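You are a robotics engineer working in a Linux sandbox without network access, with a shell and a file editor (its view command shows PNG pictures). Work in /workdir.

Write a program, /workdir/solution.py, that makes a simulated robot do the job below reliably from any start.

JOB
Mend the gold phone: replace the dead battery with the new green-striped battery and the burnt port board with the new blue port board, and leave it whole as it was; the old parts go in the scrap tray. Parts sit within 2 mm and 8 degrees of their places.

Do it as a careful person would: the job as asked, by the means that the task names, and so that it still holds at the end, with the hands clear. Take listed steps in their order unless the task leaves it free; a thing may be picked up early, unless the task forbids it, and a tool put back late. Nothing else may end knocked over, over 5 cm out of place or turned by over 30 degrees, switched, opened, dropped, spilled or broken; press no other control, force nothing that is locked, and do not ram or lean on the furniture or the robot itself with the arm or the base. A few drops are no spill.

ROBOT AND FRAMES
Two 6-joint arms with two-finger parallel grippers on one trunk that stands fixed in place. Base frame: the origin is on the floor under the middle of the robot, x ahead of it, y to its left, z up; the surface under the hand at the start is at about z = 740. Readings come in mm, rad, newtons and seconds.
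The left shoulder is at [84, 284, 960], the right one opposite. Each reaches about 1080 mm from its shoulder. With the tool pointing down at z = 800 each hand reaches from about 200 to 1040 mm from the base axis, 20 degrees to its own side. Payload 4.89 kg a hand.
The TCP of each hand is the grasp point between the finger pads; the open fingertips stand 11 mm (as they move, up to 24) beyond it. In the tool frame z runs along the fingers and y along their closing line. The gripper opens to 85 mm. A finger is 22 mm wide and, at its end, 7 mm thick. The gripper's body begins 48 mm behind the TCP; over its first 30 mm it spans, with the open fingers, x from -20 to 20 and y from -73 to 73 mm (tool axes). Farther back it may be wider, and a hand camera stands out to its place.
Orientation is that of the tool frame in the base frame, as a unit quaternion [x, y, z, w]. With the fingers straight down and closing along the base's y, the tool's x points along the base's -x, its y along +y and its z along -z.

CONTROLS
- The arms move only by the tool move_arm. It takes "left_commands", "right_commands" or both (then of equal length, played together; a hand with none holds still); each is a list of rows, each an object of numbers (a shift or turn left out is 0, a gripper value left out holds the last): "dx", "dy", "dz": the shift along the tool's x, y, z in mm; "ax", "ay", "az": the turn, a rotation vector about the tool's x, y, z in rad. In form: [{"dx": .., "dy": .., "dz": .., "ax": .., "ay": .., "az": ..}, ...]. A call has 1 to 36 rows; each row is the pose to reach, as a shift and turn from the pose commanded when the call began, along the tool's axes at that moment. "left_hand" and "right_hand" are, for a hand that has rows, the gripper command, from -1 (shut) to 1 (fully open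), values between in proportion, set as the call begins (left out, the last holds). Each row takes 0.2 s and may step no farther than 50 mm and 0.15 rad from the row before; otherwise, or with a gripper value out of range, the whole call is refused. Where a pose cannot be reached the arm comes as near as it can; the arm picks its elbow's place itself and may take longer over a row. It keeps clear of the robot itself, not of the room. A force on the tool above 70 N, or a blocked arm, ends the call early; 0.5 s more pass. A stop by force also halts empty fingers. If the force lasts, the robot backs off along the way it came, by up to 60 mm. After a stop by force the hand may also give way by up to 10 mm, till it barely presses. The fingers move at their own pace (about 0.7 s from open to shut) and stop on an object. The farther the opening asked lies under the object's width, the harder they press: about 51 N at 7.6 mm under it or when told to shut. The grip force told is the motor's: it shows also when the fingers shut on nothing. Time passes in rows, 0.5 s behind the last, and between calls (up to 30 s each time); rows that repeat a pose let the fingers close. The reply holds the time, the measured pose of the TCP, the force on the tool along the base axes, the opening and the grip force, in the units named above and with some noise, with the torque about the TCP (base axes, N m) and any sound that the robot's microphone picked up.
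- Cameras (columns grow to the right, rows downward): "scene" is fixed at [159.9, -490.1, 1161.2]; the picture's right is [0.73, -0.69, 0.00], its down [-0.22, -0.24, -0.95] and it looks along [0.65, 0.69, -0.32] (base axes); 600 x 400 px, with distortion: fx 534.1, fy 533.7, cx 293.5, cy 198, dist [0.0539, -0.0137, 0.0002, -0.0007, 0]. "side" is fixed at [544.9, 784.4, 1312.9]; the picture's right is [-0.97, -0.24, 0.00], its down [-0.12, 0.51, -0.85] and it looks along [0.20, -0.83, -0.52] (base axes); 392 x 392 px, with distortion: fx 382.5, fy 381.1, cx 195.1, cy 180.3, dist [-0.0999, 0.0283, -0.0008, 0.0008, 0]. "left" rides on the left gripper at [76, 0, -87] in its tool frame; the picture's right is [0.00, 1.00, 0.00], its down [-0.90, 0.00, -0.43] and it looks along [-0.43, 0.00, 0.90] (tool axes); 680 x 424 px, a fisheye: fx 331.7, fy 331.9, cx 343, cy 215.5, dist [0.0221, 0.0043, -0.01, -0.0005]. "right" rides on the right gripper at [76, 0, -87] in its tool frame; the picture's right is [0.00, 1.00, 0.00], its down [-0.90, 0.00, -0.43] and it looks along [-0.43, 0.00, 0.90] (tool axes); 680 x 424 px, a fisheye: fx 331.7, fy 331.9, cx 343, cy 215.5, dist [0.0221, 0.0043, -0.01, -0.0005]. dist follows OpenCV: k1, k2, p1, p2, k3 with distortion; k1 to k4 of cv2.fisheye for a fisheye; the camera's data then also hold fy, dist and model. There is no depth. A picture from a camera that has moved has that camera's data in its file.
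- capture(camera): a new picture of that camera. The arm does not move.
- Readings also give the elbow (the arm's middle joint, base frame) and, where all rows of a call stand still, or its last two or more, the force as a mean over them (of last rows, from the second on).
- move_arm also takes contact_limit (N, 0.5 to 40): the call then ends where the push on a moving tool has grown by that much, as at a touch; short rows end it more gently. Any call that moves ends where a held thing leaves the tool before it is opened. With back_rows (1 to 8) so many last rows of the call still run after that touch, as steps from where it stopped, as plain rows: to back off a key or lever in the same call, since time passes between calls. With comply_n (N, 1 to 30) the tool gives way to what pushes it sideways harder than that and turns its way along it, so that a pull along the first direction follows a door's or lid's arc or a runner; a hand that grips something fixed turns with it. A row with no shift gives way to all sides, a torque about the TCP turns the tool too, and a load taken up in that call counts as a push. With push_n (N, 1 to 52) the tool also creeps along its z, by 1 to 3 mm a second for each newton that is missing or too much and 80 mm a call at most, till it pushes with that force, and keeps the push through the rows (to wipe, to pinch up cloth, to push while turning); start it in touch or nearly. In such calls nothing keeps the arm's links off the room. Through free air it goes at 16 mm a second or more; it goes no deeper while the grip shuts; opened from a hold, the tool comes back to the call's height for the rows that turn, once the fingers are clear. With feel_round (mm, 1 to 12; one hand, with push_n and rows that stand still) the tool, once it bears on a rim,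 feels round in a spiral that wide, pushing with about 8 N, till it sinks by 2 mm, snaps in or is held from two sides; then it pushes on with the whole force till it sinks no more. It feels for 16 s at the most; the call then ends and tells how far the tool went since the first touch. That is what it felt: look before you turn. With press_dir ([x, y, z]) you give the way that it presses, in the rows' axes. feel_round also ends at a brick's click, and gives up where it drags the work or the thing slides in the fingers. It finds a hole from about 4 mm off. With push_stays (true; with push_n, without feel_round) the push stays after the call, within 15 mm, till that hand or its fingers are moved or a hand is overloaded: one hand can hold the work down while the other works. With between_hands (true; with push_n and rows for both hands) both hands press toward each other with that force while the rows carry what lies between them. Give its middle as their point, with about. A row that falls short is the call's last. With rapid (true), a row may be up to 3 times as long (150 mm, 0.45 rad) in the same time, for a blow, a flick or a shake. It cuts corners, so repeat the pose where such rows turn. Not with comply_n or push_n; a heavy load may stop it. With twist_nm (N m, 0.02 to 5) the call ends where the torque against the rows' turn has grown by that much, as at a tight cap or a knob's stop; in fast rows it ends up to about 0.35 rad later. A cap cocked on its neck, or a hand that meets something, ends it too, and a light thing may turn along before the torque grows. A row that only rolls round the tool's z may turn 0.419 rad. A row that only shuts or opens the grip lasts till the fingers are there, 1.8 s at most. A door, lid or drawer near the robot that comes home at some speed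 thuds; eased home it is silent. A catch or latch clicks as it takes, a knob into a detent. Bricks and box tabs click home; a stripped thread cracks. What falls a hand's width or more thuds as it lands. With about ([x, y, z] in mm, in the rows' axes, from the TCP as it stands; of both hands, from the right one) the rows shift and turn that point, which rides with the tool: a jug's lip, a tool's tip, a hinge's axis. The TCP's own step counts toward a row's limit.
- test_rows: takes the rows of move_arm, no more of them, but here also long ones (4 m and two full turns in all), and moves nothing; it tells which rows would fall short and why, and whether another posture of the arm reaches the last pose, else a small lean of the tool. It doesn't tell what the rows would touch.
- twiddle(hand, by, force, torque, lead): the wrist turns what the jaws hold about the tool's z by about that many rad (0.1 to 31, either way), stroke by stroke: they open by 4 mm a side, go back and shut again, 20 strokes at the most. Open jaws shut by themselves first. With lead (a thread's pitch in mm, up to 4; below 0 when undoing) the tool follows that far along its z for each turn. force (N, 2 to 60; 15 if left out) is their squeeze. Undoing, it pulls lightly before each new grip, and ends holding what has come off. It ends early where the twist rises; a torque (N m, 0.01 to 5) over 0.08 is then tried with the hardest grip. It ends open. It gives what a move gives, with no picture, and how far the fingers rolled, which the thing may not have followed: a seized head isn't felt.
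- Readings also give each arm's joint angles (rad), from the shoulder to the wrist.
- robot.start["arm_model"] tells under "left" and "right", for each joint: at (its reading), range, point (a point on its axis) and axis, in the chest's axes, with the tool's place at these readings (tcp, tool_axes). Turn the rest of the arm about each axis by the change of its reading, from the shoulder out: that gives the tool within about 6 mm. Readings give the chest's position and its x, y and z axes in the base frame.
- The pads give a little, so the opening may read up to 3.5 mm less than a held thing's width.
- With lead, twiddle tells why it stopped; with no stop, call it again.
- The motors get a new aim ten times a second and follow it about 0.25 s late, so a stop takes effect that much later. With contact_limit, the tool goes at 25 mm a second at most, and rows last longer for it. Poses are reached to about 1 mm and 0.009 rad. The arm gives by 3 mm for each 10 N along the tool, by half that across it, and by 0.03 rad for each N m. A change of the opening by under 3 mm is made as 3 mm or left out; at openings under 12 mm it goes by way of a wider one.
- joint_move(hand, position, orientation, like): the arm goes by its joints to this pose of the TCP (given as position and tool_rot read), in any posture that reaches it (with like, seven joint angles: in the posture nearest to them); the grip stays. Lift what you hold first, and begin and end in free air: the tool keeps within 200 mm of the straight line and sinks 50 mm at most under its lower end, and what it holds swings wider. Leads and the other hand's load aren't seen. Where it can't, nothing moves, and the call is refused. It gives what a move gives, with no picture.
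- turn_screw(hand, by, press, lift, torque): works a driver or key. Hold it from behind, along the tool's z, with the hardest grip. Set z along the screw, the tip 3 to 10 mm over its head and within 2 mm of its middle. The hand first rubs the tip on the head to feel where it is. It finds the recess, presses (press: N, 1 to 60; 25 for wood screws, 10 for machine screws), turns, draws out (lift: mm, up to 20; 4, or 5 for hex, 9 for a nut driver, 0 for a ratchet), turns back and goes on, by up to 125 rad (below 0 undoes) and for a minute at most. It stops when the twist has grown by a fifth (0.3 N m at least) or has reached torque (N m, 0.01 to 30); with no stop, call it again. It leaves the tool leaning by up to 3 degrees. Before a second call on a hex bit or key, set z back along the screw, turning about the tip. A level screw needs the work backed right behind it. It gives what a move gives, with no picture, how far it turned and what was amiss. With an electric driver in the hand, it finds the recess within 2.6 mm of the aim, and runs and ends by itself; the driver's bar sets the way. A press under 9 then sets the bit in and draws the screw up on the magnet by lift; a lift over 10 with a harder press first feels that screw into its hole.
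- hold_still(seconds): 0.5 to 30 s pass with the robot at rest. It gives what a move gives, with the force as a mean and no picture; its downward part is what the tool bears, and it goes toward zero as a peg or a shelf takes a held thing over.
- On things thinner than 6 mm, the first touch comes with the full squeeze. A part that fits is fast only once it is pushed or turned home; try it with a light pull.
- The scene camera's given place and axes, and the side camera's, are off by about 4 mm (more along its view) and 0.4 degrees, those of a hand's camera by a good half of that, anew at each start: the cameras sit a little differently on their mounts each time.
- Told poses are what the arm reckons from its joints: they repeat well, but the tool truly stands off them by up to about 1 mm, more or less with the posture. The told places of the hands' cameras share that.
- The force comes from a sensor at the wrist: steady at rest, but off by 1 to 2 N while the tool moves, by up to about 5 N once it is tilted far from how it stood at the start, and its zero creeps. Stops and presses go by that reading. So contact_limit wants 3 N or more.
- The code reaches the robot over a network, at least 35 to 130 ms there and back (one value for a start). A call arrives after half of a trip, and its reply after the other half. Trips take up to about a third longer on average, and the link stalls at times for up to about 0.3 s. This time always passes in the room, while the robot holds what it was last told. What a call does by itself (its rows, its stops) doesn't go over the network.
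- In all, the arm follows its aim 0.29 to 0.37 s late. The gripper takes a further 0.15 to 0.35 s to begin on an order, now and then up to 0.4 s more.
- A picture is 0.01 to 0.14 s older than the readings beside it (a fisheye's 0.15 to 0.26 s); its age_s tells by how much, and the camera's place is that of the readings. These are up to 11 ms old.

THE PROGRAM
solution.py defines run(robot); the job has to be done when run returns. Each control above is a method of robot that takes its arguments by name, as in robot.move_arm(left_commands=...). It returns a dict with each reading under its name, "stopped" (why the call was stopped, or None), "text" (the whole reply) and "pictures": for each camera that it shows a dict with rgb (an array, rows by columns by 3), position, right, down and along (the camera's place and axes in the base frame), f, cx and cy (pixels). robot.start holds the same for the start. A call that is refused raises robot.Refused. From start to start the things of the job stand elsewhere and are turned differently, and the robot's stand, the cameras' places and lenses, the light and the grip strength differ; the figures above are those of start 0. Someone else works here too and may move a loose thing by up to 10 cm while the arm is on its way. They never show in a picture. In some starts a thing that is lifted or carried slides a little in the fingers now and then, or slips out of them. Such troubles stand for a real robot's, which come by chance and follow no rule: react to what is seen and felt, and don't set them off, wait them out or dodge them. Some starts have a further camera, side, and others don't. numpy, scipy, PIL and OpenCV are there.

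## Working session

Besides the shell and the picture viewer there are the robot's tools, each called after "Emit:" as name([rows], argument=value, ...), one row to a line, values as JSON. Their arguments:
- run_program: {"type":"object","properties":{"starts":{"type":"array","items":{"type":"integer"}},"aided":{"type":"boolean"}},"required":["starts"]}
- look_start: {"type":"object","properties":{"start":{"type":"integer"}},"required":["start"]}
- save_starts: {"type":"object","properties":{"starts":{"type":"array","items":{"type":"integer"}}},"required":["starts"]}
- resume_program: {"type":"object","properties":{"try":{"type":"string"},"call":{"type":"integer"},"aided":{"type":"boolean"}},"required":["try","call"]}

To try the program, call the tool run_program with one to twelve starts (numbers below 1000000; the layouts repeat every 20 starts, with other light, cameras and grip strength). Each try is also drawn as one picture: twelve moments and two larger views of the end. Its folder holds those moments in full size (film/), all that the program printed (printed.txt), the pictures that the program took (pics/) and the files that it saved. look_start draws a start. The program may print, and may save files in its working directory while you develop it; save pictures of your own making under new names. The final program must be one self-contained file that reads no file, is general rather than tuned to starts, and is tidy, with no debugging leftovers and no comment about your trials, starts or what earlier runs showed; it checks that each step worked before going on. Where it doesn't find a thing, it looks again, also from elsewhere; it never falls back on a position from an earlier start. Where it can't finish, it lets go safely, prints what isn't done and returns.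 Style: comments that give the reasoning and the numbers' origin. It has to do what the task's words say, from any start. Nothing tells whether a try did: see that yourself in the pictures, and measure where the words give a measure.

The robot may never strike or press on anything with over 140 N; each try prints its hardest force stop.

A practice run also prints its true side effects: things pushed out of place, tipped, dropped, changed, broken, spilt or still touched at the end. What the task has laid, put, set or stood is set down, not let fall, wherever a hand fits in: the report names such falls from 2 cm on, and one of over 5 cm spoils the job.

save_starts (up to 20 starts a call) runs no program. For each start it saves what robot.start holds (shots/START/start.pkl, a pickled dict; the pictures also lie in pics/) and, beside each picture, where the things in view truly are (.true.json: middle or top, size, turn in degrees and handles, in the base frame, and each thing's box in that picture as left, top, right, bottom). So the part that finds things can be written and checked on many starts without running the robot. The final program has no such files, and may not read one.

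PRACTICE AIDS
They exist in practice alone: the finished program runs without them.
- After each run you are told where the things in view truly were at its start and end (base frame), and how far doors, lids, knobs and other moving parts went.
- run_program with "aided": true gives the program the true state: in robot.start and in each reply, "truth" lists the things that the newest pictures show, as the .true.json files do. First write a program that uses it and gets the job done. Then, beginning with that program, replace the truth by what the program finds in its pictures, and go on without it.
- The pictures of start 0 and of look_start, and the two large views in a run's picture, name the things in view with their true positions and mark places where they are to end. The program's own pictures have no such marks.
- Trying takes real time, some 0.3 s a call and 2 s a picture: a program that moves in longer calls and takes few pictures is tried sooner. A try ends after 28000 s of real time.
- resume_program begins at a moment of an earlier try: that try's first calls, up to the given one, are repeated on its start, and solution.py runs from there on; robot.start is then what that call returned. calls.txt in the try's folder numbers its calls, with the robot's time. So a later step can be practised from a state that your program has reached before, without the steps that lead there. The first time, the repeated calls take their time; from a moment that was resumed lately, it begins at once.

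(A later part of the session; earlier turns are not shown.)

```bash
cd /workdir && cat src/b_vision.py src/dev.py
```

```text
# ---------------------------------------------------------------- seeing

def told_pose(picture):
    axes = np.column_stack([picture[key] for key in ('right', 'down', 'along')])
    return pose_of(Rotation.from_matrix(axes).as_matrix(), picture['position'])


def hand_eye(tools, cameras):
    """From pairs of told poses at several yaws: the camera's in the tool frame, and the tools' bias.

    The arm's readings and the camera's places may be reckoned from origins a millimetre or two
    apart. Only turning the hand tells that from an offset of the camera on the hand.
    """
    rows = np.vstack([np.hstack([camera[:3, :3], np.eye(3, 2)]) for camera in cameras])
    gaps = np.concatenate([(tool - camera)[:3, 3] for tool, camera in zip(tools, cameras)])
    x = np.linalg.lstsq(rows, gaps, rcond=None)[0]
    turns = Rotation.from_matrix([(inverse(camera) @ tool)[:3, :3] for tool, camera in zip(tools, cameras)])
    return inverse(pose_of(turns.mean().as_matrix(), x[:3])), np.array([*x[3:], 0.0])


class View:
    """A hand camera's picture with the fingers blanked out (NaN).

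    `eye` is the camera's told pose in the tool frame, `mount` its true pose in its told frame.
    """

    def __init__(self, picture, eye, mount, opening):
        self.picture = picture
        self.told = told_pose(picture)
        self.camera = self.told @ mount
        self.tool = self.told @ inverse(eye)
        self.rgb = np.array(picture['rgb'], np.float32)
        tip = fingertips(opening)
        # A finger as (half width, distance from its pad's face, z): pad, knuckle and outer link.
        finger = [(11, 1.5, tip), (11, 7, tip), (11, 1.5, tip - 37), (14, 16, tip - 20),
                  (20, 1.5, -48), (20, 36, tip - 42), (20, 50, -60)]
        for side in (-1, 1):
            corners = [(x, side * (opening / 2 + y), z) for half, y, z in finger for x in (-half, half)]
            outline = cv2.convexHull(np.int32(np.round(self.pixels(apply(self.tool, corners)).clip(-2e3, 2e3))))
            cv2.fillConvexPoly(self.rgb, outline, (np.nan,) * 3)

    def pixels(self, points, camera=None):
        """Where points of the base frame show, by OpenCV's fisheye model."""
        lens = self.picture
        x, y, z = np.moveaxis(apply(inverse(self.camera if camera is None else camera), points), -1, 0)
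        off_axis = np.hypot(x, y) + 1e-9
        angle = np.arctan2(off_axis, z)
        scale = angle * np.polyval([*lens['dist'][::-1], 1.0], angle ** 2) / off_axis
        scale[angle > 1.1] = 1e3    # beyond the lens's round field: send it off the picture
        return np.stack([lens['cx'] + lens['f'] * scale * x, lens['cy'] + lens['fy'] * scale * y], -1)

    def colours(self, grid):
        """The colours at a 2-D grid of points; NaN where they are out of view."""
        where = np.clip(self.pixels(grid), -1e4, 1e4).astype(np.float32)
        return cv2.remap(self.rgb, where[..., 0], where[..., 1], cv2.INTER_CUBIC, borderValue=(np.nan,) * 3)

    def plan(self, frame, half_x, half_y, cell):
        """The plane z = 0 of the frame as a map: rows run along its x, columns along its y."""
        return self.colours(apply(frame, grid_of(half_x, half_y, cell)))


def grid_of(half_x, half_y, cell):
    x, y = (cell * np.arange(-round(half / cell), round(half / cell) + 1) for half in (half_x, half_y))
    return np.stack([*np.meshgrid(x, y, indexing='ij'), np.zeros((len(x), len(y)))], -1)


Patch = namedtuple('Patch', 'x0 x1 y0 y1 colour z corner', defaults=(0.0, 0.0))


def border_of(patch):
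    """Points on a patch's border, each with its outward normal."""
    x0, x1, y0, y1, _, z, corner = patch
    centres = np.array([(x1 - corner, y0 + corner, z), (x1 - corner, y1 - corner, z),
                        (x0 + corner, y1 - corner, z), (x0 + corner, y0 + corner, z)], float)
    margin = 0.0 if corner else 0.9    # blur rounds a sharp corner over about 2 pixels
    for side, (a, b) in enumerate(zip(centres, np.roll(centres, -1, axis=0))):
        length = np.linalg.norm(b - a)
        places = []
        if length > 2 * margin:
            count = int(np.clip(length / 1.2, 3, 30))
            places += [(a + (b - a) * way / length, 0) for way in np.linspace(margin, length - margin, count)]
        if corner:
            places += [(b, angle) for angle in (15, 45, 75)]
        for centre, angle in places:
            normal = level(0, 0, 0, 90 * side + angle)[:3, 0]
            yield centre + corner * normal, normal


class Looks:
    """A thing seen from above, as coloured rectangles with rounded corners, later ones on top.

    `solids` have side walls and make the outline; `prints` lie flat on them and have sharp
    borders; `stains` (text, speckles) only tint the template.
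    """

    def __init__(self, solids, prints=(), stains=()):
        solids, prints, stains = ([Patch(*patch) for patch in kind] for kind in (solids, prints, stains))
        self.patches = solids + prints + stains
        self.half = np.abs([patch[:4] for patch in solids]).reshape(-1, 2, 2).max(axis=(0, 2))
        self.radius = float(np.hypot(*self.half))
        edges = [(*edge, patch in solids, patch) for patch in solids + prints for edge in border_of(patch)]
        points, normals, solid = (np.array([edge[i] for edge in edges]) for i in range(3))
        inside, outside = self.paint(points - 0.2 * normals), self.paint(points + 0.2 * normals)
        shows = np.isnan(outside[:, 0]) | (np.abs(outside - inside).sum(axis=1) > 40)
        self.points, self.normals, self.solid = points[shows], normals[shows], solid[shows]
        self.step = (outside - inside)[shows]    # NaN on the outline: any ground may lie there
        self.owner = [self.patches.index(e[3]) for e, k in zip(edges, shows) if k]  # DEV

    def paint(self, points, ground=np.nan):
        colours = np.empty(points.shape, np.float32)
        colours[...] = ground
        x, y = points[..., 0], points[..., 1]
        for x0, x1, y0, y1, colour, _, corner in self.patches:
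            beyond = np.hypot(x - np.clip(x, x0 + corner, x1 - corner), y - np.clip(y, y0 + corner, y1 - corner))
            colours[beyond <= corner] = colour
        return colours


def find_edges(view, looks, pose, reach):
    """Seek each edge of the model along its normal: (indices, offsets in mm, weights, how many were sought)."""
    points, normals = apply(pose, looks.points), looks.normals @ pose[:3, :3].T
    sight = view.camera[:3, 3] - points
    # A wall that faces the camera shows as a second edge; up to a slope of 0.08 it is too thin to matter.
    use = np.flatnonzero(~looks.solid | ((sight * normals).sum(axis=1) < 0.08 * sight[:, 2]))
    points, normals = points[use], normals[use]
    tick = 0.1
    offsets = tick * np.arange(-round(reach / tick) - 10, round(reach / tick) + 11)
    lines = points[:, None] + offsets[None, :, None] * normals[:, None]
    along = np.cross(normals, pose[:3, 2])[:, None]
    profile = np.mean([view.colours(lines + side * along) for side in (-0.4, 0.0, 0.4)], axis=0)
    seen = np.isfinite(profile).all(axis=(1, 2))
    if not seen.any():
        return use[seen], np.zeros(0), np.zeros(0), len(use)
    sought, use, profile = max(seen.sum(), len(use) / 2), use[seen], profile[seen]
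    # The slope is smoothed over 0.3 mm, about one pixel at the working distance.
    slope = np.gradient(cv2.GaussianBlur(profile, (19, 1), 0.3 / tick), tick, axis=1)[:, 10:-10]
    step = looks.step[use]
    known = ~np.isnan(step[:, 0])
    strength = np.linalg.norm(slope, axis=2)
    way = step[known] / np.linalg.norm(step[known], axis=1, keepdims=True)
    strength[known] = np.einsum('ijk,ik->ij', slope[known], way)
    offsets = offsets[10:-10]
    peaks = np.zeros_like(strength)
    middle = strength[:, 1:-1]
    peaks[:, 1:-1] = middle * ((middle > strength[:, :-2]) & (middle >= strength[:, 2:]))
    best = np.argmax(peaks * np.exp(-0.5 * (offsets / reach) ** 2), axis=1)
    rows = np.arange(len(use))
    height = peaks[rows, best]
    # Grain alone makes slopes of about 10 grey levels a mm.
    found = height > 14
    rows, best, height = rows[found], best[found], height[found]
    left, right = strength[rows, best - 1], strength[rows, best + 1]
    fine = 0.5 * tick * (left - right) / (left + right - 2 * height)
    return use[found], offsets[best] + fine, np.minimum(height / 60, 1.0), sought


def fit(view, looks, pose, reaches=(1.6, 1.0, 0.7), free=(1, 1, 1, 0)):
    """Move the model onto the edges: (pose, share of the edges that agree).

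    `free` tells whether it may slide along its x, along its y, turn in its plane, and rise or
    sink as far as its size in the picture asks for that.
    """
    for reach in reaches:
        index, offset, weight, sought = find_edges(view, looks, pose, reach)
        point, normal = looks.points[index], looks.normals[index]
        sight = point - apply(inverse(pose), view.camera[:3, 3])
        lever = free * np.column_stack([normal[:, :2], np.cross(point, normal)[:, 2] / looks.radius,
                                        (sight * normal).sum(axis=1) / -sight[:, 2]])
        # The small diagonal keeps a direction that no edge shows where it was.
        damping = np.diag((0.05, 0.05, 0.05, 0.002))
        change = np.zeros(4)
        for _ in range(8):
            miss = offset - lever @ change
            trust = weight / (1 + (miss / (0.25 * reach)) ** 2) ** 2
            change = np.linalg.solve(lever.T * trust @ lever + damping, lever.T * trust @ offset)
        pose = pose @ level(change[0], change[1], change[3], np.degrees(change[2] / looks.radius))
    return pose, np.sum(np.abs(offset - lever @ change) < 0.4) / max(sought, 1)


def likeness(plan, templates):
    """The best normalised correlation with any of the templates (zero mean, one size) at each place."""
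    rows, columns = templates[0].shape[:2]
    mean, square = (box(plan, -1, (columns, rows), anchor=(0, 0))[:1 - rows, :1 - columns]
                    for box in (cv2.boxFilter, cv2.sqrBoxFilter))
    spread = rows * columns * np.maximum(square - mean ** 2, 0.0).sum(axis=2)
    scores = []
    for template in templates:
        energy = np.sum(template ** 2)
        # Light and shade explain a contrast of 0.5 to 1.5 times the model's; beyond that the score falls.
        gain = np.clip(np.sqrt(spread / energy), 0.5, 1.5)
        scores.append(2 * cv2.matchTemplate(plan, template, cv2.TM_CCORR) / (gain * energy + spread / gain))
    return np.max(scores, axis=0)


def seek(view, looks, guess, reach, turn=180.0):
    """Match the model within reach mm and turn degrees of the guess: the likeliest poses, best first."""
    pixel = (view.camera[2, 3] - guess[2, 3]) / view.picture['f']
    cell = max(pixel, min(looks.radius / 20, reach / 100))
    margin = 2.0 + 2 * cell
    half = reach + looks.radius + margin
    plan = view.plan(guess, half, half, cell)
    seen = np.isfinite(plan).all(axis=2)
    if not seen.any():
        return []
    plan[~seen] = usual = np.median(plan[seen], axis=0)
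    plan = cv2.GaussianBlur(plan, (0, 0), 0.7)
    middle = (len(plan) - 1) / 2
    # The thing may lie on the mat, which fills most of any view, or on something grey or dark.
    grid = grid_of(*(looks.half + margin), cell)
    templates = [cv2.GaussianBlur(looks.paint(grid, ground), (0, 0), 0.9) for ground in (usual, GREY, BLACK)]
    templates = [template - template.mean(axis=(0, 1)) for template in templates]
    # From one angle to the next, the thing's ends move by 3 cells.
    steps = int(np.ceil(np.radians(turn) * looks.radius / (3 * cell)))
    hits = []
    for yaw in np.linspace(-turn, turn, 2 * steps + 1):
        turned = cv2.warpAffine(plan, cv2.getRotationMatrix2D((middle, middle), yaw, 1.0), seen.shape,
                                flags=cv2.INTER_LINEAR | cv2.WARP_INVERSE_MAP)
        score = likeness(turned, templates)
        x, y = (cell * (np.arange(count) - (count - 1) / 2) for count in score.shape)
        score[np.hypot(x[:, None], y) > reach] = -1.0
        for _ in range(3):
            row, column = np.unravel_index(np.argmax(score), score.shape)
            hits.append((score[row, column], guess @ level(0, 0, 0, yaw) @ level(x[row], y[column], 0)))
            cv2.circle(score, (int(column), int(row)), int(looks.radius / cell), -1.0, cv2.FILLED)
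    best = []
    for score, pose in sorted(hits, key=lambda hit: -hit[0]):
        if score > 0.15 and len(best) < 12 and not any(alike(pose, other, looks.half.min(), 30) for other in best):
            best.append(pose)
    return best


def resemblance(view, looks, pose):
    """How well what shows at this pose agrees with the model, up to 1: (in colour, in pattern)."""
    cell = max(0.4, looks.radius / 60)
    grid = grid_of(*looks.half, cell)
    plan, model = view.colours(apply(pose, grid)), looks.paint(grid)
    inside = cv2.erode(np.uint8(np.isfinite(model[..., 0])), np.ones((5, 5), np.uint8), borderValue=0) > 0
    use = inside & np.isfinite(plan[..., 0])
    if use.sum() < 0.4 * inside.sum():
        return 0.0, 0.0
    plan, model = plan[use], cv2.GaussianBlur(np.nan_to_num(model), (0, 0), 0.7)[use]
    # The model is dimmed or brightened as a whole; 15 % of error in a pixel is still a fair match.
    gain = plan.sum(axis=1, keepdims=True) / model.sum(axis=1, keepdims=True)
    plain = len(looks.patches) == 1    # a plain thing is known by its hue, however it is shaded
    gain = np.clip(gain if plain else np.median(gain), 0.45, 1.5)
    error = np.linalg.norm(plan - gain * model, axis=1) / np.linalg.norm(plan + gain * model + 20, axis=1)
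    # The pattern is what is left when light that changes evenly across the thing is taken out.
    x, y, _ = grid[use].T
    light = np.column_stack([np.ones_like(x), x, y, x * x, y * y])
    seen, meant = (each - light @ np.linalg.lstsq(light, each, rcond=None)[0] for each in (plan, model))
    pattern = np.sum(seen * meant) / (np.linalg.norm(seen) * np.linalg.norm(meant) + 1e-9)
    return np.mean(np.exp(-(error / 0.15) ** 2)), 1.0 if plain else pattern


def candidates(view, looks, guess, reach, turn=180.0, least_share=0.55):
    """The poses at which edges, colours and pattern all bear the model out, best first."""
    found = []
    for rough in [guess, *seek(view, looks, guess, reach, turn)]:
        pose, share = fit(view, looks, rough, (3.0, 1.6, 1.0, 0.7), free=(1, 1, 1, 1))
        colour, pattern = resemblance(view, looks, pose)
        if share >= least_share and colour > 0.4 and pattern > 0.3:
            # Of two ways round that look alike, the one nearer the guess is to win.
            found.append((share + colour + pattern - 0.15 * abs(yaw_of(inverse(guess) @ pose)) / 180, pose))
        if share > least_share - .1 and pattern > .2: note('   cand', round(share, 2), round(colour, 2), round(pattern, 2), np.round(pose[:3, 3], 1), round(yaw_of(pose), 1))  # DEV
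    return [pose for _, pose in sorted(found, key=lambda each: -each[0])]


def edge_pixels(view, looks, pose):
    """The model's edges as found in the picture: (model points, pixels, unit normals there, weights)."""
    pose = fit(view, looks, pose)[0]
    index, offset, weight, _ = find_edges(view, looks, pose, 0.7)
    points, normals = looks.points[index], looks.normals[index]
    found = points + offset[:, None] * normals
    pixels = view.pixels(apply(pose, found))
    along = view.pixels(apply(pose, found + 0.1 * np.cross(normals, (0, 0, 1)))) - pixels
    across = along[:, ::-1] * (-1, 1) / np.linalg.norm(along, axis=1, keepdims=True)
    return points, pixels, across, weight / (1 + (offset / 0.25) ** 2)


def calibrate(views, looks, poses, height):
    """The camera's mount and the thing's pose that explain all views at once.

    `poses` are the thing's poses as each view has them with the told mount, which is some
    millimetres off. The views differ in place, yaw and pitch, so that this error shows
    differently in each; the thing's height is known by touch.
    """
    start = at_height(poses[0], height)

    def model(x):
        return pose_of(Rotation.from_rotvec(x[3:6]).as_matrix(), x[:3]), start @ level(x[6], x[7], 0.0, x[8])

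    def misses(x, edges):
        mount, pose = model(x)
        # The mount's stated scatter is about 3 mm and 0.005 rad. The edges of one view share
        # the error of the arm's pose, so each counts as good to 3 pixels only.
        terms = [x[:3] / 3, x[3:6] / 0.005]
        for view, (points, pixels, across, weight) in zip(views, edges):
            miss = view.pixels(apply(pose, points), view.told @ mount) - pixels
            terms.append(weight * (miss * across).sum(axis=1) / 3)
        return np.concatenate(terms)

    x = np.zeros(9)
    x[:3] = (inverse(views[0].told) @ views[0].camera)[:3, 3]
    for _ in range(3):
        edges = [edge_pixels(view, looks, pose) for view, pose in zip(views, poses)]
        x = least_squares(misses, x, x_scale='jac', args=(edges,)).x
        mount, pose = model(x)
        for view in views:
            view.camera = view.told @ mount
        poses = [pose] * len(views)
    note('calibrate', np.round(x * (1, 1, 1, 100, 100, 100, 1, 1, 1), 2), 3 * np.median(np.abs(misses(x, edges))))  # DEV
    return mount, pose, np.median([fit(view, looks, pose, (0.7,), free=0)[1] for view in views])


# DEV-BEGIN
import builtins
VERBOSE = False
np.set_printoptions(suppress=True, linewidth=200)
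COUNT = dict(pic=0, log=None, t=0)
def note(*a):
    if COUNT['log'] is None: builtins.print(*a)
    else: builtins.print(*a, file=COUNT['log'], flush=True)
def print(*a):
    builtins.print(*a)
    if COUNT['log']: note('!!', *a)
def start_log(): COUNT['log'] = open('log.txt', 'w')
def trace(arm, reply, leg, limits):
    COUNT['t'] = reply.get('time')
    if VERBOSE or (reply['stopped'] and 'as was asked' not in reply['stopped']) or 'out of reach' in reply['text'] or 'thud' in reply['text']:
        note('    mv', reply.get('time'), np.round(leg[-1][:3, 3], 1), '->', reply[arm.side + '_position'], 'F', arm.force, 'w', arm.opening, limits, reply['stopped'] or '', [l for l in reply['text'].splitlines() if l.startswith('heard')])
def log_picture(job):
    COUNT['pic'] += 1
    note('PIC', COUNT['pic'], job.arm.opening, np.round(job.arm.pose[:3, 3], 1), COUNT['t'])
def log_fit(tag, part, a, b, share):
    d = inverse(a) @ b
    note('   FIT', tag, '|', part.name, '|', np.round(d[:3, 3], 2), round(yaw_of(d), 2), round(share, 2), '| at', [round(float(v), 2) for v in (*a[:3, 3], yaw_of(a))])
# DEV-END
```

```bash
cd /workdir && cat src/c_parts.py
```

```text
# ---------------------------------------------------------------- the phone's parts

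BENCH = 740.0           # told; the touch on the phone corrects it
CRUISE = BENCH + 66     # TCP height at which fingertips and a held part clear jig and tray by 10 mm
FARTHEST = 800.0        # the leaflet stands behind the work, so looks are taken from no farther out

GOLD, BLACK, DARK, GREY = (195, 155, 85), (35, 35, 38), (62, 62, 62), (120, 120, 115)
WHITE, STEEL, ORANGE = (215, 218, 212), (165, 165, 155), (210, 145, 65)
GREEN, BLUE, BROWN, RED = (75, 155, 88), (55, 125, 160), (85, 72, 52), (150, 40, 38)


class Part:
    """A part of this phone model. Its frame is the middle of its top, x toward the camera end.

    seat: its frame in that of the shell. thickness: how high it lies on a flat surface.
    pinch: (x, y, depth under its top) of the fingertips. width, gap: between the jaws, and
    how much wider they may stand in the phone. turn, lean: the hand's yaw and pitch against it.
    rides: how far over its seat it lies on its clips before it is pressed; 0 if it has none.
    firm: the x at which it bears a touch when it lies loose.
    """

    def __init__(self, name, looks, seat=(0, 0, 0), thickness=0.0, pinch=(0, 0, 0), width=0.0, gap=0.0,
                 turn=0.0, lean=0.0, rides=0.0, firm=0.0):
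        self.name, self.looks, self.seat, self.thickness = name, looks, level(*seat), thickness
        self.depth, self.width, self.opening, self.turn, self.rides = pinch[2], width, width + gap, turn, rides
        self.firm = firm
        self.along = np.array((0, 1, 0, 0) if turn else (1, 0, 0, 0))    # the way that the pads run
        self.pinch, self.lean = pinch, lean
        self.whole, self.sides = self, [self]

    def may_lie(self, height, solids, prints=(), width=None):
        """Add a way in which it may lie after a fall, on its back or on an edge, and look from above then."""
        looks = Looks(solids, prints)
        # It is pinched by its ends, near the side that comes up when it is rolled over.
        ahead = level(0, 0, 0, self.turn)[:2, 0]
        pinch = ahead * max(np.abs(ahead) @ looks.half - 3, 0)
        width = width or self.width
        side = Part(self.name, looks, thickness=height, pinch=(*pinch, min(height - 0.3, 6)), width=width,
                    gap=min(85 - width, 10), turn=self.turn, firm=self.firm)
        side.whole = self
        self.sides.append(side)

    def grip(self, lean, about_face=False):
        """The tool's pose in its frame. A leaning hand pinches with the lower corners of its 22 mm pads."""
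        axes = hand_axes(self.turn + 180 * about_face, lean)
        corner = (11 * np.sign(lean), 0, fingertips(self.width))
        return pose_of(axes, np.multiply(self.pinch, (1, 1, -1)) - axes @ corner)

    def lowest(self, pose):
        """The height of its lowest corner in this pose."""
        x, y = self.looks.half
        return apply(pose, [(i * x, j * y, -self.thickness) for i in (-1, 1) for j in (-1, 1)])[:, 2].min()


def battery(name, body, stripe, prints, stains):
    text = [(18, 22, -20, 3, GREY), (10, 14, -20, 3, GREY), (-14.5, -9, -19, 1, GREY)]
    looks = Looks([(-30, 30, -24, 24, body)], [(-29.7, -20, -23.7, 23.7, stripe), *prints],
                  [(30, 33, -15, -7, ORANGE), *text, *stains])
    return Part(name, looks, (-6, 0, -3.8), 4.7, (2, 0, 3.7), 48, 6)


def board(name, plate, socket, stains):
    # Low brackets on the plate hold the motor and the ribbon's plug.
    brackets = [(x, x + 4, y, y + 0.8) for x in (-8.2, 4.2) for y in (-19, -7.4)]
    brackets += [(x, x + 0.8, y, y + 4.1) for x in (-8.3, 7.5) for y in (-19, -10.7)]
    brackets += [(1.1, 9.5, y, y + 0.8) for y in (3.7, 19.4)]
    brackets += [(x, x + 0.8, y, y + 3.7) for x in (1.1, 8.7) for y in (3.7, 16.5)]
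    looks = Looks([(-9.5, 9.5, -23, 23, plate, -3.7, 2.5), *((*each, BLACK, -2.5) for each in brackets), *socket],
                  [], stains)
    # The plate is too thin to pinch, so the board is taken by its socket.
    return Part(name, looks, (-48.8, 0, -3.4), 4.9, (-5.2, -5, 3.7), 8.8, 5.2, turn=-90, lean=-10)


SHELL = Part('gold back shell', Looks([(-63, 63, -29, 29, GOLD, 0, 7)], [(44.5, 59, 9, 24, BLACK, 0, 2)]),
             (0, 0, 0), 8.15, (0, 0, 6.5), 58, 10, rides=1.3)
SPEAKER = Part('loudspeaker', Looks([(-8.5, 8.5, -23, 23, DARK, 0, 2.5)],
                                    [(-5, 5, 3.3, 19.3, STEEL, 0, 3.5), (-3.6, 3.6, 4.7, 17.9, DARK, 0, 2.2)],
                                    [(-1, 1.6, -19, -1, GREY)]),
               (-49, 0, -1.15), 5.3, (0, 0, 4.3), 46, 8, rides=1.3)
GUARD = Part('board guard', Looks([(-13.3, 0.3, -24, 24, DARK), (-13.3, 13.3, -24, 10.5, DARK)],
                                  [(0.7, 9.7, -20.3, -10.8, WHITE), (9, 10.2, -5.8, 7.2, GOLD),
                                   (1.5, 10.2, -5.8, -4.6, GOLD), (1.5, 2.7, -5.8, 5.4, GOLD),
                                   (-3.2, 2.7, 4.2, 5.4, GOLD)],
                                  [(2.2, 8.2, -18.8, -12.3, GREY)]),
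             (45, 0, -1.15), 5.3, (3.5, 0, 4.3), 48, 8, rides=1.3)
RETAINER = Part('steel retainer', Looks([(-4, 4, -22.5, 22.5, STEEL)],
                                        [(-3, -1, 19.5, 21.5, DARK, 0, 1), (-3, -1, -21.5, -19.5, DARK, 0, 1)]),
                (31.2, 1.4, -2.3), 4.4, (7.5, 0, 3.3), 45, 8, rides=1.3)
RIBBON = Part('ribbon bridge', Looks([(33.5, 40.5, -7, 7, DARK, -0.5), (-40.5, -33.5, -7, 7, DARK, -0.5),
                                      (-36.3, 36.3, -6.1, 6.1, ORANGE)], [],
                                     [(23.5, 26.5, -3, 3, WHITE), (26.5, 29.5, -1.6, 1.6, WHITE)]),
              (-6.3, 12, -3.0), 3.7, (0, -2.5, 3.7), 81, 4, turn=-90, lean=-15, rides=1.3, firm=37)
MOTOR = Part('buzzer motor', Looks([(-7, 7, -5, 5, WHITE)], [(-2.9, 2.9, -2.9, 2.9, DARK)]),
             (-48.8, -12.8, -3.2), 3.8, (0, -3.5, 3.1), 14, 5, turn=-90)
OLD_BATTERY = battery('dead battery', DARK, GREY, [(-16.6, -8, -20.7, 2.7, WHITE)], [(-2, 6, -12, -4, RED)])
NEW_BATTERY = battery('green-striped battery', WHITE, GREEN, [], [])
OLD_BOARD = board('burnt port board', BROWN, [], [(-9.5, 4, -11, 11, BLACK, -3.7, 5), (-9.5, -1, -4.4, 4.4, BROWN)])
NEW_BOARD = board('blue port board', BLUE, [(-9.5, -0.9, -4.3, 4.3, WHITE)], [])
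TRAY = Part('scrap tray', Looks([(-54.5, 54.5, -74.5, 74.5, RED, 0, 12)]), thickness=25.0)
RIBBON.may_lie(3.7, [(-34, 34, -6.1, 6.1, ORANGE, -3.2), (33.5, 40.5, -7, 7, DARK), (-40.5, -33.5, -7, 7, DARK)])
RETAINER.may_lie(8, [(1.4, 2.2, -22.5, 22.5, STEEL), (-2.2, 2.2, 19.5, 22.5, STEEL), (-2.2, 2.2, -22.5, -19.5, STEEL)])
MOTOR.may_lie(10, [(-7, 7, -1.9, 1.9, STEEL)])
BUILT_IN = (SHELL, SPEAKER, GUARD, RETAINER, RIBBON, OLD_BATTERY, MOTOR, OLD_BOARD)
REPLACES = {NEW_BATTERY: OLD_BATTERY, NEW_BOARD: OLD_BOARD}
```

```bash
cd /workdir && cat src/d_job.py
```

```text
# ---------------------------------------------------------------- the job

# Where the camera looks down from when it searches: (x, y, the hand's yaw). Each covers about
# 300 mm around it; the yaws differ so that the fingers hide different things.
LOOKOUTS = ((700, 130, 0), (700, 30, 90), (540, 300, 0), (540, -20, 0), (760, 400, 90))
# The views of the phone that calibrate the camera: (back, aside, the hand's yaw and pitch).
SURVEY = ((0, 0, 90, -20), (0, 0, 0, -20), (10, -80, 0, -20), (10, 80, 0, -20), (60, 0, 0, 0),
          (0, 60, -90, 0), (0, 0, -90, -20))


class Repair:
    """The left arm does the work; only it reaches the phone, the spares and the tray alike."""

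    def __init__(self, robot):
        self.robot = robot
        Arm(robot, 'right').move(pose_of(hand_axes(0), (500, -500, 1050)))    # out of the way
        self.arm = Arm(robot, 'left')
        self.eye = inverse(self.arm.pose) @ told_pose(robot.capture(camera='left')['pictures']['left'])
        self.mount = np.eye(4)
        self.bench = BENCH
        self.phone = None       # the frame of the closed shell
        self.places = {}        # where each thing was last seen, or let go
        self.seats = {}         # each part's pose in the whole phone
        self.laid = {}          # where each part was laid on the mat
        self.spot = None        # bare mat that has room for the part in work
        self.part = None        # what the hand holds
        self.held = None        # its pose in the tool frame

    # ------------------------------------------------------------ moving

    def move(self, *goals, **how):
        """Move; True if a touch ended it. Any other stop is a mishap."""
        stop = self.arm.move(*goals, **how)
        if self.part and (self.arm.opening < self.part.width - 4 or 'left the tool' in (stop or '')):
            raise Mishap(f'the {self.part_with().name} slipped out of the fingers')
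        if stop and stop != TOUCH:
            raise Mishap(f'the arm was stopped: {stop}')
        return bool(stop)

    def part_with(self):
        """Note that the held part has left the hand; it will lie flat under where it was."""
        part, self.part = self.part, None
        pose = self.arm.pose @ self.held
        self.places[part.whole] = level(*pose[:2, 3], part.lowest(pose) + part.thickness, yaw_of(pose))
        return part

    def within_reach(self, pose):
        excess, outward = self.arm.overreach(pose)
        return shifted(pose, *(-max(excess, 0.0) * outward))

    def cruising(self, pose):
        """The pose at a height from which the hand may go anywhere."""
        if not self.part:
            return at_height(pose, max(pose[2, 3], CRUISE))
        # The phone is the highest thing around; the load's lowest corner passes 5 mm over it.
        return shifted(pose, dz=self.phone[2, 3] + 5 - self.part.lowest(pose @ self.held))

    def travel(self, goal, opening=None):
        """Up, across and down. Loads go no higher than they must, in case they slip."""
        here = self.arm.aim
        up, over = self.cruising(here), self.cruising(goal)
        # Over the work, the wrist's roll has its stop at a yaw of about 150 degrees: go round the other way.
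        yaws = [wrap(yaw_of(pose) + 30) - 30 for pose in (up, over)]
        leans = [level(0, 0, 0, -yaw) @ pose for yaw, pose in zip(yaws, (up, over))]
        rows = np.ceil(max(np.linalg.norm(over[:3, 3] - up[:3, 3]) / 38, abs(yaws[1] - yaws[0]) / 7))
        across = []
        for share in np.arange(1, rows) / max(rows, 1):
            axes = (level(0, 0, 0, np.interp(share, (0, 1), yaws)) @ between(*leans, share))[:3, :3]
            across.append(self.within_reach(pose_of(axes, between(up, over, share)[:3, 3])))
        # A corner is given twice, or the arm would cut it.
        self.move(up, up, *across, over, over, goal, step=48, rest=2, opening=opening)

    def lift(self, by):
        self.move(shifted(self.arm.aim, dz=by), rest=1)

    def lower(self, goal, beyond):
        """Come down till something touches or the hand is `beyond` mm under the goal: its height over it.

        The first stages each take out most of the error that friction leaves in the arm's pose.
        """
        for above in (7.0, 5.0, 3.5):
            if self.arm.z > goal[2, 3] + above - 1:
                if self.move(shifted(goal, dz=above), step=4, heed=0.7, contact_limit=5):
                    self.lift(2)
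                    break
        self.move(shifted(goal, dz=-beyond), step=0.5, heed=0.0, contact_limit=3)
        note('   lower', np.round(self.arm.pose[:3, 3] - goal[:3, 3], 2), np.round(np.degrees(turn_of(self.arm.pose @ inverse(goal))), 2), self.arm.force)  # DEV
        return self.arm.z - goal[2, 3]

    def feel(self, part, pose):
        """Touch the middle of the part with shut fingertips, and stay there: its pose at that height."""
        goal = pose @ pose_of(hand_axes(part.turn), (0, 0, fingertips(0)))
        if apart(self.arm.aim, goal) > 3 or self.arm.opening > 3:
            self.travel(at_height(goal, CRUISE), opening=0)
        return shifted(pose, dz=self.lower(goal, pose[2, 3] - self.bench + 4))

    # ------------------------------------------------------------ looking

    def look(self):
        picture = self.robot.capture(camera='left')['pictures']['left']
        log_picture(self)  # DEV
        return View(picture, self.eye, self.mount, self.arm.opening)

    def look_down(self, x, y, height, yaw, pitch=-20.0):
        """A picture from over (x, y). The camera looks 25 degrees ahead of the fingers, so they lean back."""
        # At a yaw of 90 that lean brings the wrist toward its shoulder, for things far to the right.
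        for axes in (hand_axes(np.clip(wrap(yaw), -125, 100), pitch), hand_axes(90, pitch)):
            goal = pose_of(axes, (min(x, FARTHEST), y, BENCH + height) - axes @ self.eye[:3, 3])
            if self.arm.overreach(goal)[0] < 0:
                break
        self.travel(self.within_reach(goal), opening=85)
        return self.look()

    def look_closely(self, part, guess):
        """(The side up, its pose) if the part is at the guess or within the 10 cm that it may have been moved."""
        for _ in range(3):
            view = self.look_down(*guess[:2, 3], 340 if part is TRAY else 165, yaw_of(guess) + part.turn)
            for side in part.sides:
                for pose in candidates(view, side.looks, guess, 10, 20)[:1]:
                    return side, pose
            # It may lie on the mat, on a rest or on the jig; a match bears about 6 mm of error in height.
            guess = next((pose for side in part.sides for raised in (0, 12, 24) for pose in candidates(
                view, side.looks, at_height(guess, self.bench + side.thickness + raised), 120)), None)
            if guess is None:
                break
        return None

    def clues(self, part):
        """Where the part may be: where it was last, then wherever the lookouts show its like."""
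        last = self.places.get(part)
        if last is not None:
            yield last
        for x, y, yaw in LOOKOUTS:
            view = self.look_down(x, y, 340, yaw)
            middle = level(x, y, self.bench + part.thickness + 10, 0 if last is None else yaw_of(last))
            # From this far a pixel is a millimetre, too coarse to ask much of the edges.
            for guess in candidates(view, part.looks, middle, 280, least_share=0.2)[:3]:
                if guess[0, 3] < FARTHEST + 130:
                    yield guess

    def find(self, part):
        """Which side of the part is up, and its pose."""
        note('find', part.name)  # DEV
        for guess in self.clues(part):
            found = self.look_closely(part, guess)
            if found:
                self.places[part] = found[1]
                if found[0] is not part: note('   SIDE', part.sides.index(found[0]), np.round(found[1][:3, 3], 1), round(yaw_of(found[1])))  # DEV
                return found
        raise Trouble(f'the {part.name} is nowhere to be seen')

    def survey(self, shell, again):
        """Find the phone, feel its height, calibrate the hand's camera on it, and find the other things."""
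        self.mount = np.eye(4)
        _, seen = self.find(shell)
        rough = self.feel(shell, seen)
        # What the phone's height by sight is off by, the camera's is: that gives the first guess.
        self.mount = shifted(self.mount, dz=seen[2, 3] - rough[2, 3])
        views, poses, tools = [], [], []
        for back, aside, yaw, pitch in SURVEY:
            view = self.look_down(*apply(rough, (-back, aside, 0))[:2], 160, yaw_of(rough) + yaw, pitch)
            for pose in candidates(view, shell.looks, rough, 12, 6, least_share=0.35)[:1]:
                views.append(view)
                poses.append(pose)
                tools.append(self.arm.pose)
        if len(views) < len(SURVEY) - 1:
            raise Mishap('the phone could not be measured')
        self.eye, bias = hand_eye(tools, [view.told for view in views])
        self.arm.rebase(bias)
        note('eye', np.round(self.eye[:3, 3], 2), np.round(bias, 2))  # DEV
        self.mount, self.phone, share = calibrate(views, shell.looks, poses, rough[2, 3])
        note('calshare', share)  # DEV
        if share < 0.72:
            raise Mishap('the views of the phone do not agree')
        self.bench = rough[2, 3] - 31.3    # jig and phone stand that high
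        note('STATE', self.mount.tolist(), self.phone.tolist(), self.eye.tolist())  # DEV
        self.places = {part: self.phone @ part.seat for part in BUILT_IN}
        for thing in (NEW_BATTERY, NEW_BOARD, TRAY):
            self.find(thing)

    def free_spot(self, part, to_roll=False):
        """A place for the part on bare mat, between the robot and the jig, with room for the fingers.

        To be rolled it lies well clear of the jig, with the jaws' line toward the robot; from there
        the wrist can bring it home whichever way round it comes up.
        """
        area = at_height(self.phone @ level(-200, 150, 0), self.bench)
        cell, half = 3.0, (105, 240)
        view = self.look_down(*apply(area, (20, 0, 0))[:2], 300, yaw_of(area))
        plan = np.nan_to_num(view.plan(area, *half, cell))
        # The mat is told by its hue, which the arm's shadow leaves alone; scratches are filtered out.
        hue = cv2.medianBlur(plan / (plan.sum(axis=2, keepdims=True) + 1), 3)
        bare = np.uint8(np.abs(hue - np.median(hue, axis=(0, 1))).sum(axis=2) < 0.08)
        turn = -90 - part.turn if to_roll else 0
        size = np.full(2, part.looks.radius) if to_roll else part.looks.half
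        footprint = np.ones(2 * np.int32((size + 15) / cell) + 1, np.uint8)
        room = cell * cv2.distanceTransform(cv2.erode(bare, footprint, borderValue=0), cv2.DIST_L2, 5)
        if not room.any():
            raise Trouble(f'there is no room on the mat for the {part.name}')
        spots = apply(area, grid_of(*half, cell))
        way = np.linalg.norm(spots - apply(self.phone, (-220, 280, 0) if to_roll else (0, 0, 0)), axis=2)
        best = np.argmax(np.where(room > 0, np.minimum(room, 25) - 0.05 * way, -np.inf))
        return level(*spots.reshape(-1, 3)[best], yaw_of(area) + turn)

    # ------------------------------------------------------------ handling

    def measure(self, part):
        """Find the part and feel how high it lies: the side up, and its pose, good enough to grip it."""
        side, pose = self.find(part)
        seat, laid = self.phone @ part.seat, self.laid.pop(part, None)
        if part not in self.seats and apart(pose, seat) < 2.5:
            # Built in, it lies where the shell's pose says, and that is known better than one look tells.
            self.seats[part] = self.feel(part, seat)
            return part, self.seats[part]
        if laid is not None and apart(pose, laid) < 25:
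            return side, at_height(pose, self.bench + side.thickness)
        top = self.feel(side, pose @ level(side.firm, 0, 0))[2, 3]
        # A touch may make a loose part skid, so it is looked at once more.
        side_after, after = self.find(part)
        if side_after is not side or apart(after, pose) > 12 or top < self.bench + side.thickness - 1.5:
            raise Mishap(f'the {part.name} has moved')
        return side, at_height(after, top)

    def take(self, part, lean=None):
        """Grip the part, note how it sits in the hand and lift it."""
        part, pose = self.measure(part)
        past_stop = abs(wrap(yaw_of(pose) + part.turn - 150)) < 35
        grip = part.grip(part.lean if lean is None else lean, about_face=past_stop)
        note('felt', part.name, np.round(pose[:3, 3], 2), 'over table seat', round(pose[2, 3] - (self.phone @ part.seat)[2, 3], 2), 'over bench', round(pose[2, 3] - self.bench, 2))  # DEV
        self.travel(shifted(pose @ grip, dz=part.depth + 6), opening=part.opening)
        if pose is not self.seats.get(part):
            seen, share = fit(self.look(), part.looks, pose)
            log_fit('hover', part, pose, seen, share)  # DEV
            if share < 0.35:
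                raise Mishap(f'the {part.name} is not where it was a moment ago')
            pose = seen
        # The motor's brackets leave little of it free, so there the fingertips bear down on them.
        cramped = part is MOTOR and apart(pose, self.phone @ part.seat) < 2.5
        if part.depth - self.lower(pose @ grip, 2.0 if cramped else 0.5) < 2.3:
            raise Mishap(f'something keeps the fingers from the {part.name}')
        if cramped:
            self.move(shifted(self.arm.aim, dz=-3), heed=0.0)
        self.arm.set_opening(0)
        note('   width', self.arm.opening)  # DEV
        if abs(self.arm.opening - part.width) > 2.5:
            self.arm.set_opening(part.opening)
            raise Mishap(f'the fingers missed the {part.name}')
        view = self.look()
        # The jaws centre and square the part; only its place along the pads is left to be seen.
        squared = at_height(view.tool @ inverse(grip), pose[2, 3])
        pose = squared @ level(*(part.along[:2] * (inverse(squared) @ pose)[:2, 3]), 0)
        seen, share = fit(view, part.looks, pose, free=part.along)
        log_fit('gripped', part, pose, seen, share)  # DEV
        self.part, self.held = part, inverse(view.tool) @ seen
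        note('   held', np.round((self.held @ grip)[:3, 3], 2))  # DEV
        # Clips let go at up to 40 N, by when the arm has given 14 mm and more.
        self.arm.sounds.clear()
        slack = self.arm.force[2]
        self.move(shifted(self.arm.aim, dz=10), step=2, heed=0.0)
        for _ in range(3):
            if self.arm.force[2] < slack - 6 - 8 * cramped:
                self.move(shifted(self.arm.aim, dz=5), step=2, heed=0.0)
        note('   pulled', self.arm.sounds, self.arm.force, np.round(self.arm.pose[:3, 3] - view.tool[:3, 3], 1))  # DEV

    def release(self):
        self.arm.set_opening(self.part_with().opening)
        self.lift(12)

    def set_down(self, spot, roll=0):
        """Put the held part on the surface at the spot, by touch; `roll` turns it about the jaws' line."""
        rolled = hand_axes(self.part.turn, roll) @ hand_axes(self.part.turn).T
        pose = spot @ pose_of(rolled, (0, 0, self.part.thickness))
        excess, outward = self.arm.overreach(pose @ inverse(self.held))
        if excess > 0:
            # The hand leans out to get there; the part then touches with one edge first.
            lean = Rotation.from_rotvec(min(excess / 220, 0.6) * np.array([outward[1], -outward[0], 0]))
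            pose = pose_of(lean.as_matrix() @ pose[:3, :3], pose[:3, 3])
        goal = shifted(pose, dz=spot[2, 3] - self.part.lowest(pose)) @ inverse(self.held)
        self.travel(self.cruising(goal))
        # Pushed by its edge, a leaning part would be prised out before the touch is felt.
        if self.lower(goal, 1 if excess > 0 else 6) > 8 + roll / 10:
            raise Mishap(f'something is in the way under the {self.part.name}')
        self.release()

    def lay_aside(self, roll=0):
        part = self.part.whole
        self.set_down(self.spot, roll)
        self.laid[part] = self.spot

    def turn_up(self, part):
        """If the part has fallen on its back or an edge, roll it over till its face shows."""
        for roll in (0, 110, 110, 110, 110):
            if self.find(part)[0] is part:
                return
            if not roll:
                self.spot = self.free_spot(part, to_roll=True)
            # Its knuckles let the hand lean 65 degrees one way, its camera 45 the other.
            self.take(part, lean=-65 if roll else None)
            self.lay_aside(roll)
        raise Mishap(f'the {part.name} will not lie face up')

    def in_tray(self, part):
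        inside = inverse(self.find(TRAY)[1]) @ self.find(part)[1]
        note('   in tray', np.round(inside[:3, 3], 1))  # DEV
        return bool(np.all(np.abs(inside[:2, 3]) < TRAY.looks.half - 10))

    def insert(self, seat):
        """Lower the held part into its seat and let go."""
        part = self.part
        goal = seat @ inverse(self.held)
        self.travel(self.cruising(goal))
        view = self.look()
        expected = view.tool @ self.held
        seen, share = fit(view, part.looks, expected, free=part.along)
        log_fit('carried', part, expected, seen, share)  # DEV
        if share < 0.2 or apart(seen, expected) > 0.7:
            raise Mishap(f'the {part.name} has slid in the fingers')
        self.arm.sounds.clear()
        height = self.lower(goal, 2)
        if height > part.rides + 0.6:
            # The seat's rim catches a part from about 1 mm off: circle on it with a light load (3 N).
            middle = at_height(goal, self.arm.aim[2, 3] - 1.5)
            circle = [shifted(middle, *level(0, 0, 0, angle)[:2, 0] * min(1.3, angle / 270))
                      for angle in range(0, 721, 30)]
            self.move(*circle, middle, heed=0.0)
            self.lift(2)
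            height = self.lower(goal, 2)
        if height > part.rides + 3:
            raise Mishap(f'the {part.name} does not drop into its seat')
        self.release()

    def press_home(self, part, seat):
        """See that the part lies in its seat; press harder and harder till its clips snap, if it has any."""
        side, pose = self.find(part)
        log_fit('placed', part, seat, pose, 1)  # DEV
        if side is not part or not alike(pose, seat, 1.5, 4):
            raise Mishap(f'the {part.name} lies askew')
        height = self.feel(part, seat)[2, 3] - seat[2, 3]
        note('   proud', part.name, round(height, 2), self.arm.sounds)  # DEV
        if part.rides and height < part.rides + 0.8:
            touch, slack = self.arm.aim, self.arm.force[2]
            # The arm is a spring of about 2 N a mm, and push fits take up to 45 N.
            for depth in range(6, 34, 3):
                if self.arm.heard('snap') or self.arm.force[2] - slack > 52:
                    break
                self.move(shifted(touch, dz=-depth), step=1.5, heed=0.0)
                note('   press', np.round(self.arm.z - fingertips(0) - seat[2, 3], 2), self.arm.force, self.arm.sounds)  # DEV
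            self.move(shifted(touch, dz=5), step=6)
            height = self.feel(part, seat)[2, 3] - seat[2, 3]
            note('   proud', part.name, round(height, 2), self.arm.sounds)  # DEV
        self.lift(12)
        # Home, the part lies as low as it did before the repair; a touch tells that to 0.3 mm.
        if height > 0.6:
            raise Mishap(f'the {part.name} stands {height:.1f} mm proud')
        if part.rides and not self.arm.heard('snap'):
            raise Mishap(f'the {part.name} has not snapped in')

    def let_go(self):
        """Back off, and lay whatever the hand holds on the mat."""
        try:
            self.lift(10)
            if self.part:
                self.lay_aside()
        except Mishap as mishap:
            print(mishap)
            if self.part:
                self.release()

    # ------------------------------------------------------------ the steps

    def persist(self, step, part):
        """Do the step; after a mishap, look where the part is now and begin anew."""
        note('=====', step.__name__, part.name)  # DEV
        for attempt in range(6):
            try:
                return step(part, again=attempt > 0)
            except Mishap as mishap:
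                print(f'{mishap}; trying again')
                self.let_go()
        raise Trouble(f'the {part.name} keeps giving trouble')

    def take_off(self, part, again):
        self.spot = self.free_spot(part)
        self.take(part)
        self.lay_aside()

    def throw_out(self, part, again):
        if again and self.in_tray(part):
            return
        self.spot = self.free_spot(part)
        _, tray = self.find(TRAY)
        if abs(yaw_of(tray)) > 90:
            tray = tray @ level(0, 0, 0, 180)
        self.take(part)
        # The tray's floor is 4 mm thick. The jaws open along its length, where the parts lie side by side.
        self.set_down(at_height(tray, self.bench + 4) @ level(-5, 46 if part is OLD_BOARD else -14, 0, -part.turn))
        if not self.in_tray(part):
            raise Mishap(f'the {part.name} is not in the tray')

    def put_in(self, part, again):
        seat = self.seats[part] = self.seats[REPLACES.get(part, part)]
        if again:
            self.turn_up(part)
            if part not in self.laid:
                # Where the mishap left it, it may lie tilted: it is to be gripped from the flat mat.
                self.take_off(part, again)
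        self.spot = self.free_spot(part)
        self.take(part)
        if self.part is not part:
            raise Mishap(f'the {part.name} was not lying face up')
        self.insert(seat)
        self.press_home(part, seat)


def run(robot):
    start_log()  # DEV
    job = Repair(robot)
    steps = [('find', job.survey, SHELL)]
    steps += [('take off', job.take_off, part) for part in (SHELL, SPEAKER, GUARD, RETAINER, RIBBON)]
    steps += [('scrap', job.throw_out, OLD_BATTERY), ('take off', job.take_off, MOTOR),
              ('scrap', job.throw_out, OLD_BOARD)]
    steps += [('fit', job.put_in, part)
              for part in (NEW_BOARD, MOTOR, NEW_BATTERY, RIBBON, RETAINER, GUARD, SPEAKER, SHELL)]
    try:
        while steps:
            job.persist(*steps[0][1:])
            del steps[0]
        print('The phone is mended.')
    except (Trouble, robot.Refused) as trouble:
        job.let_go()
        print(f'Giving up: {trouble}. Not done:', ', '.join(f'{verb} the {part.name}' for verb, _, part in steps))
    job.arm.move(at_height(job.arm.aim, max(job.arm.z, BENCH + 250)), opening=85)
```

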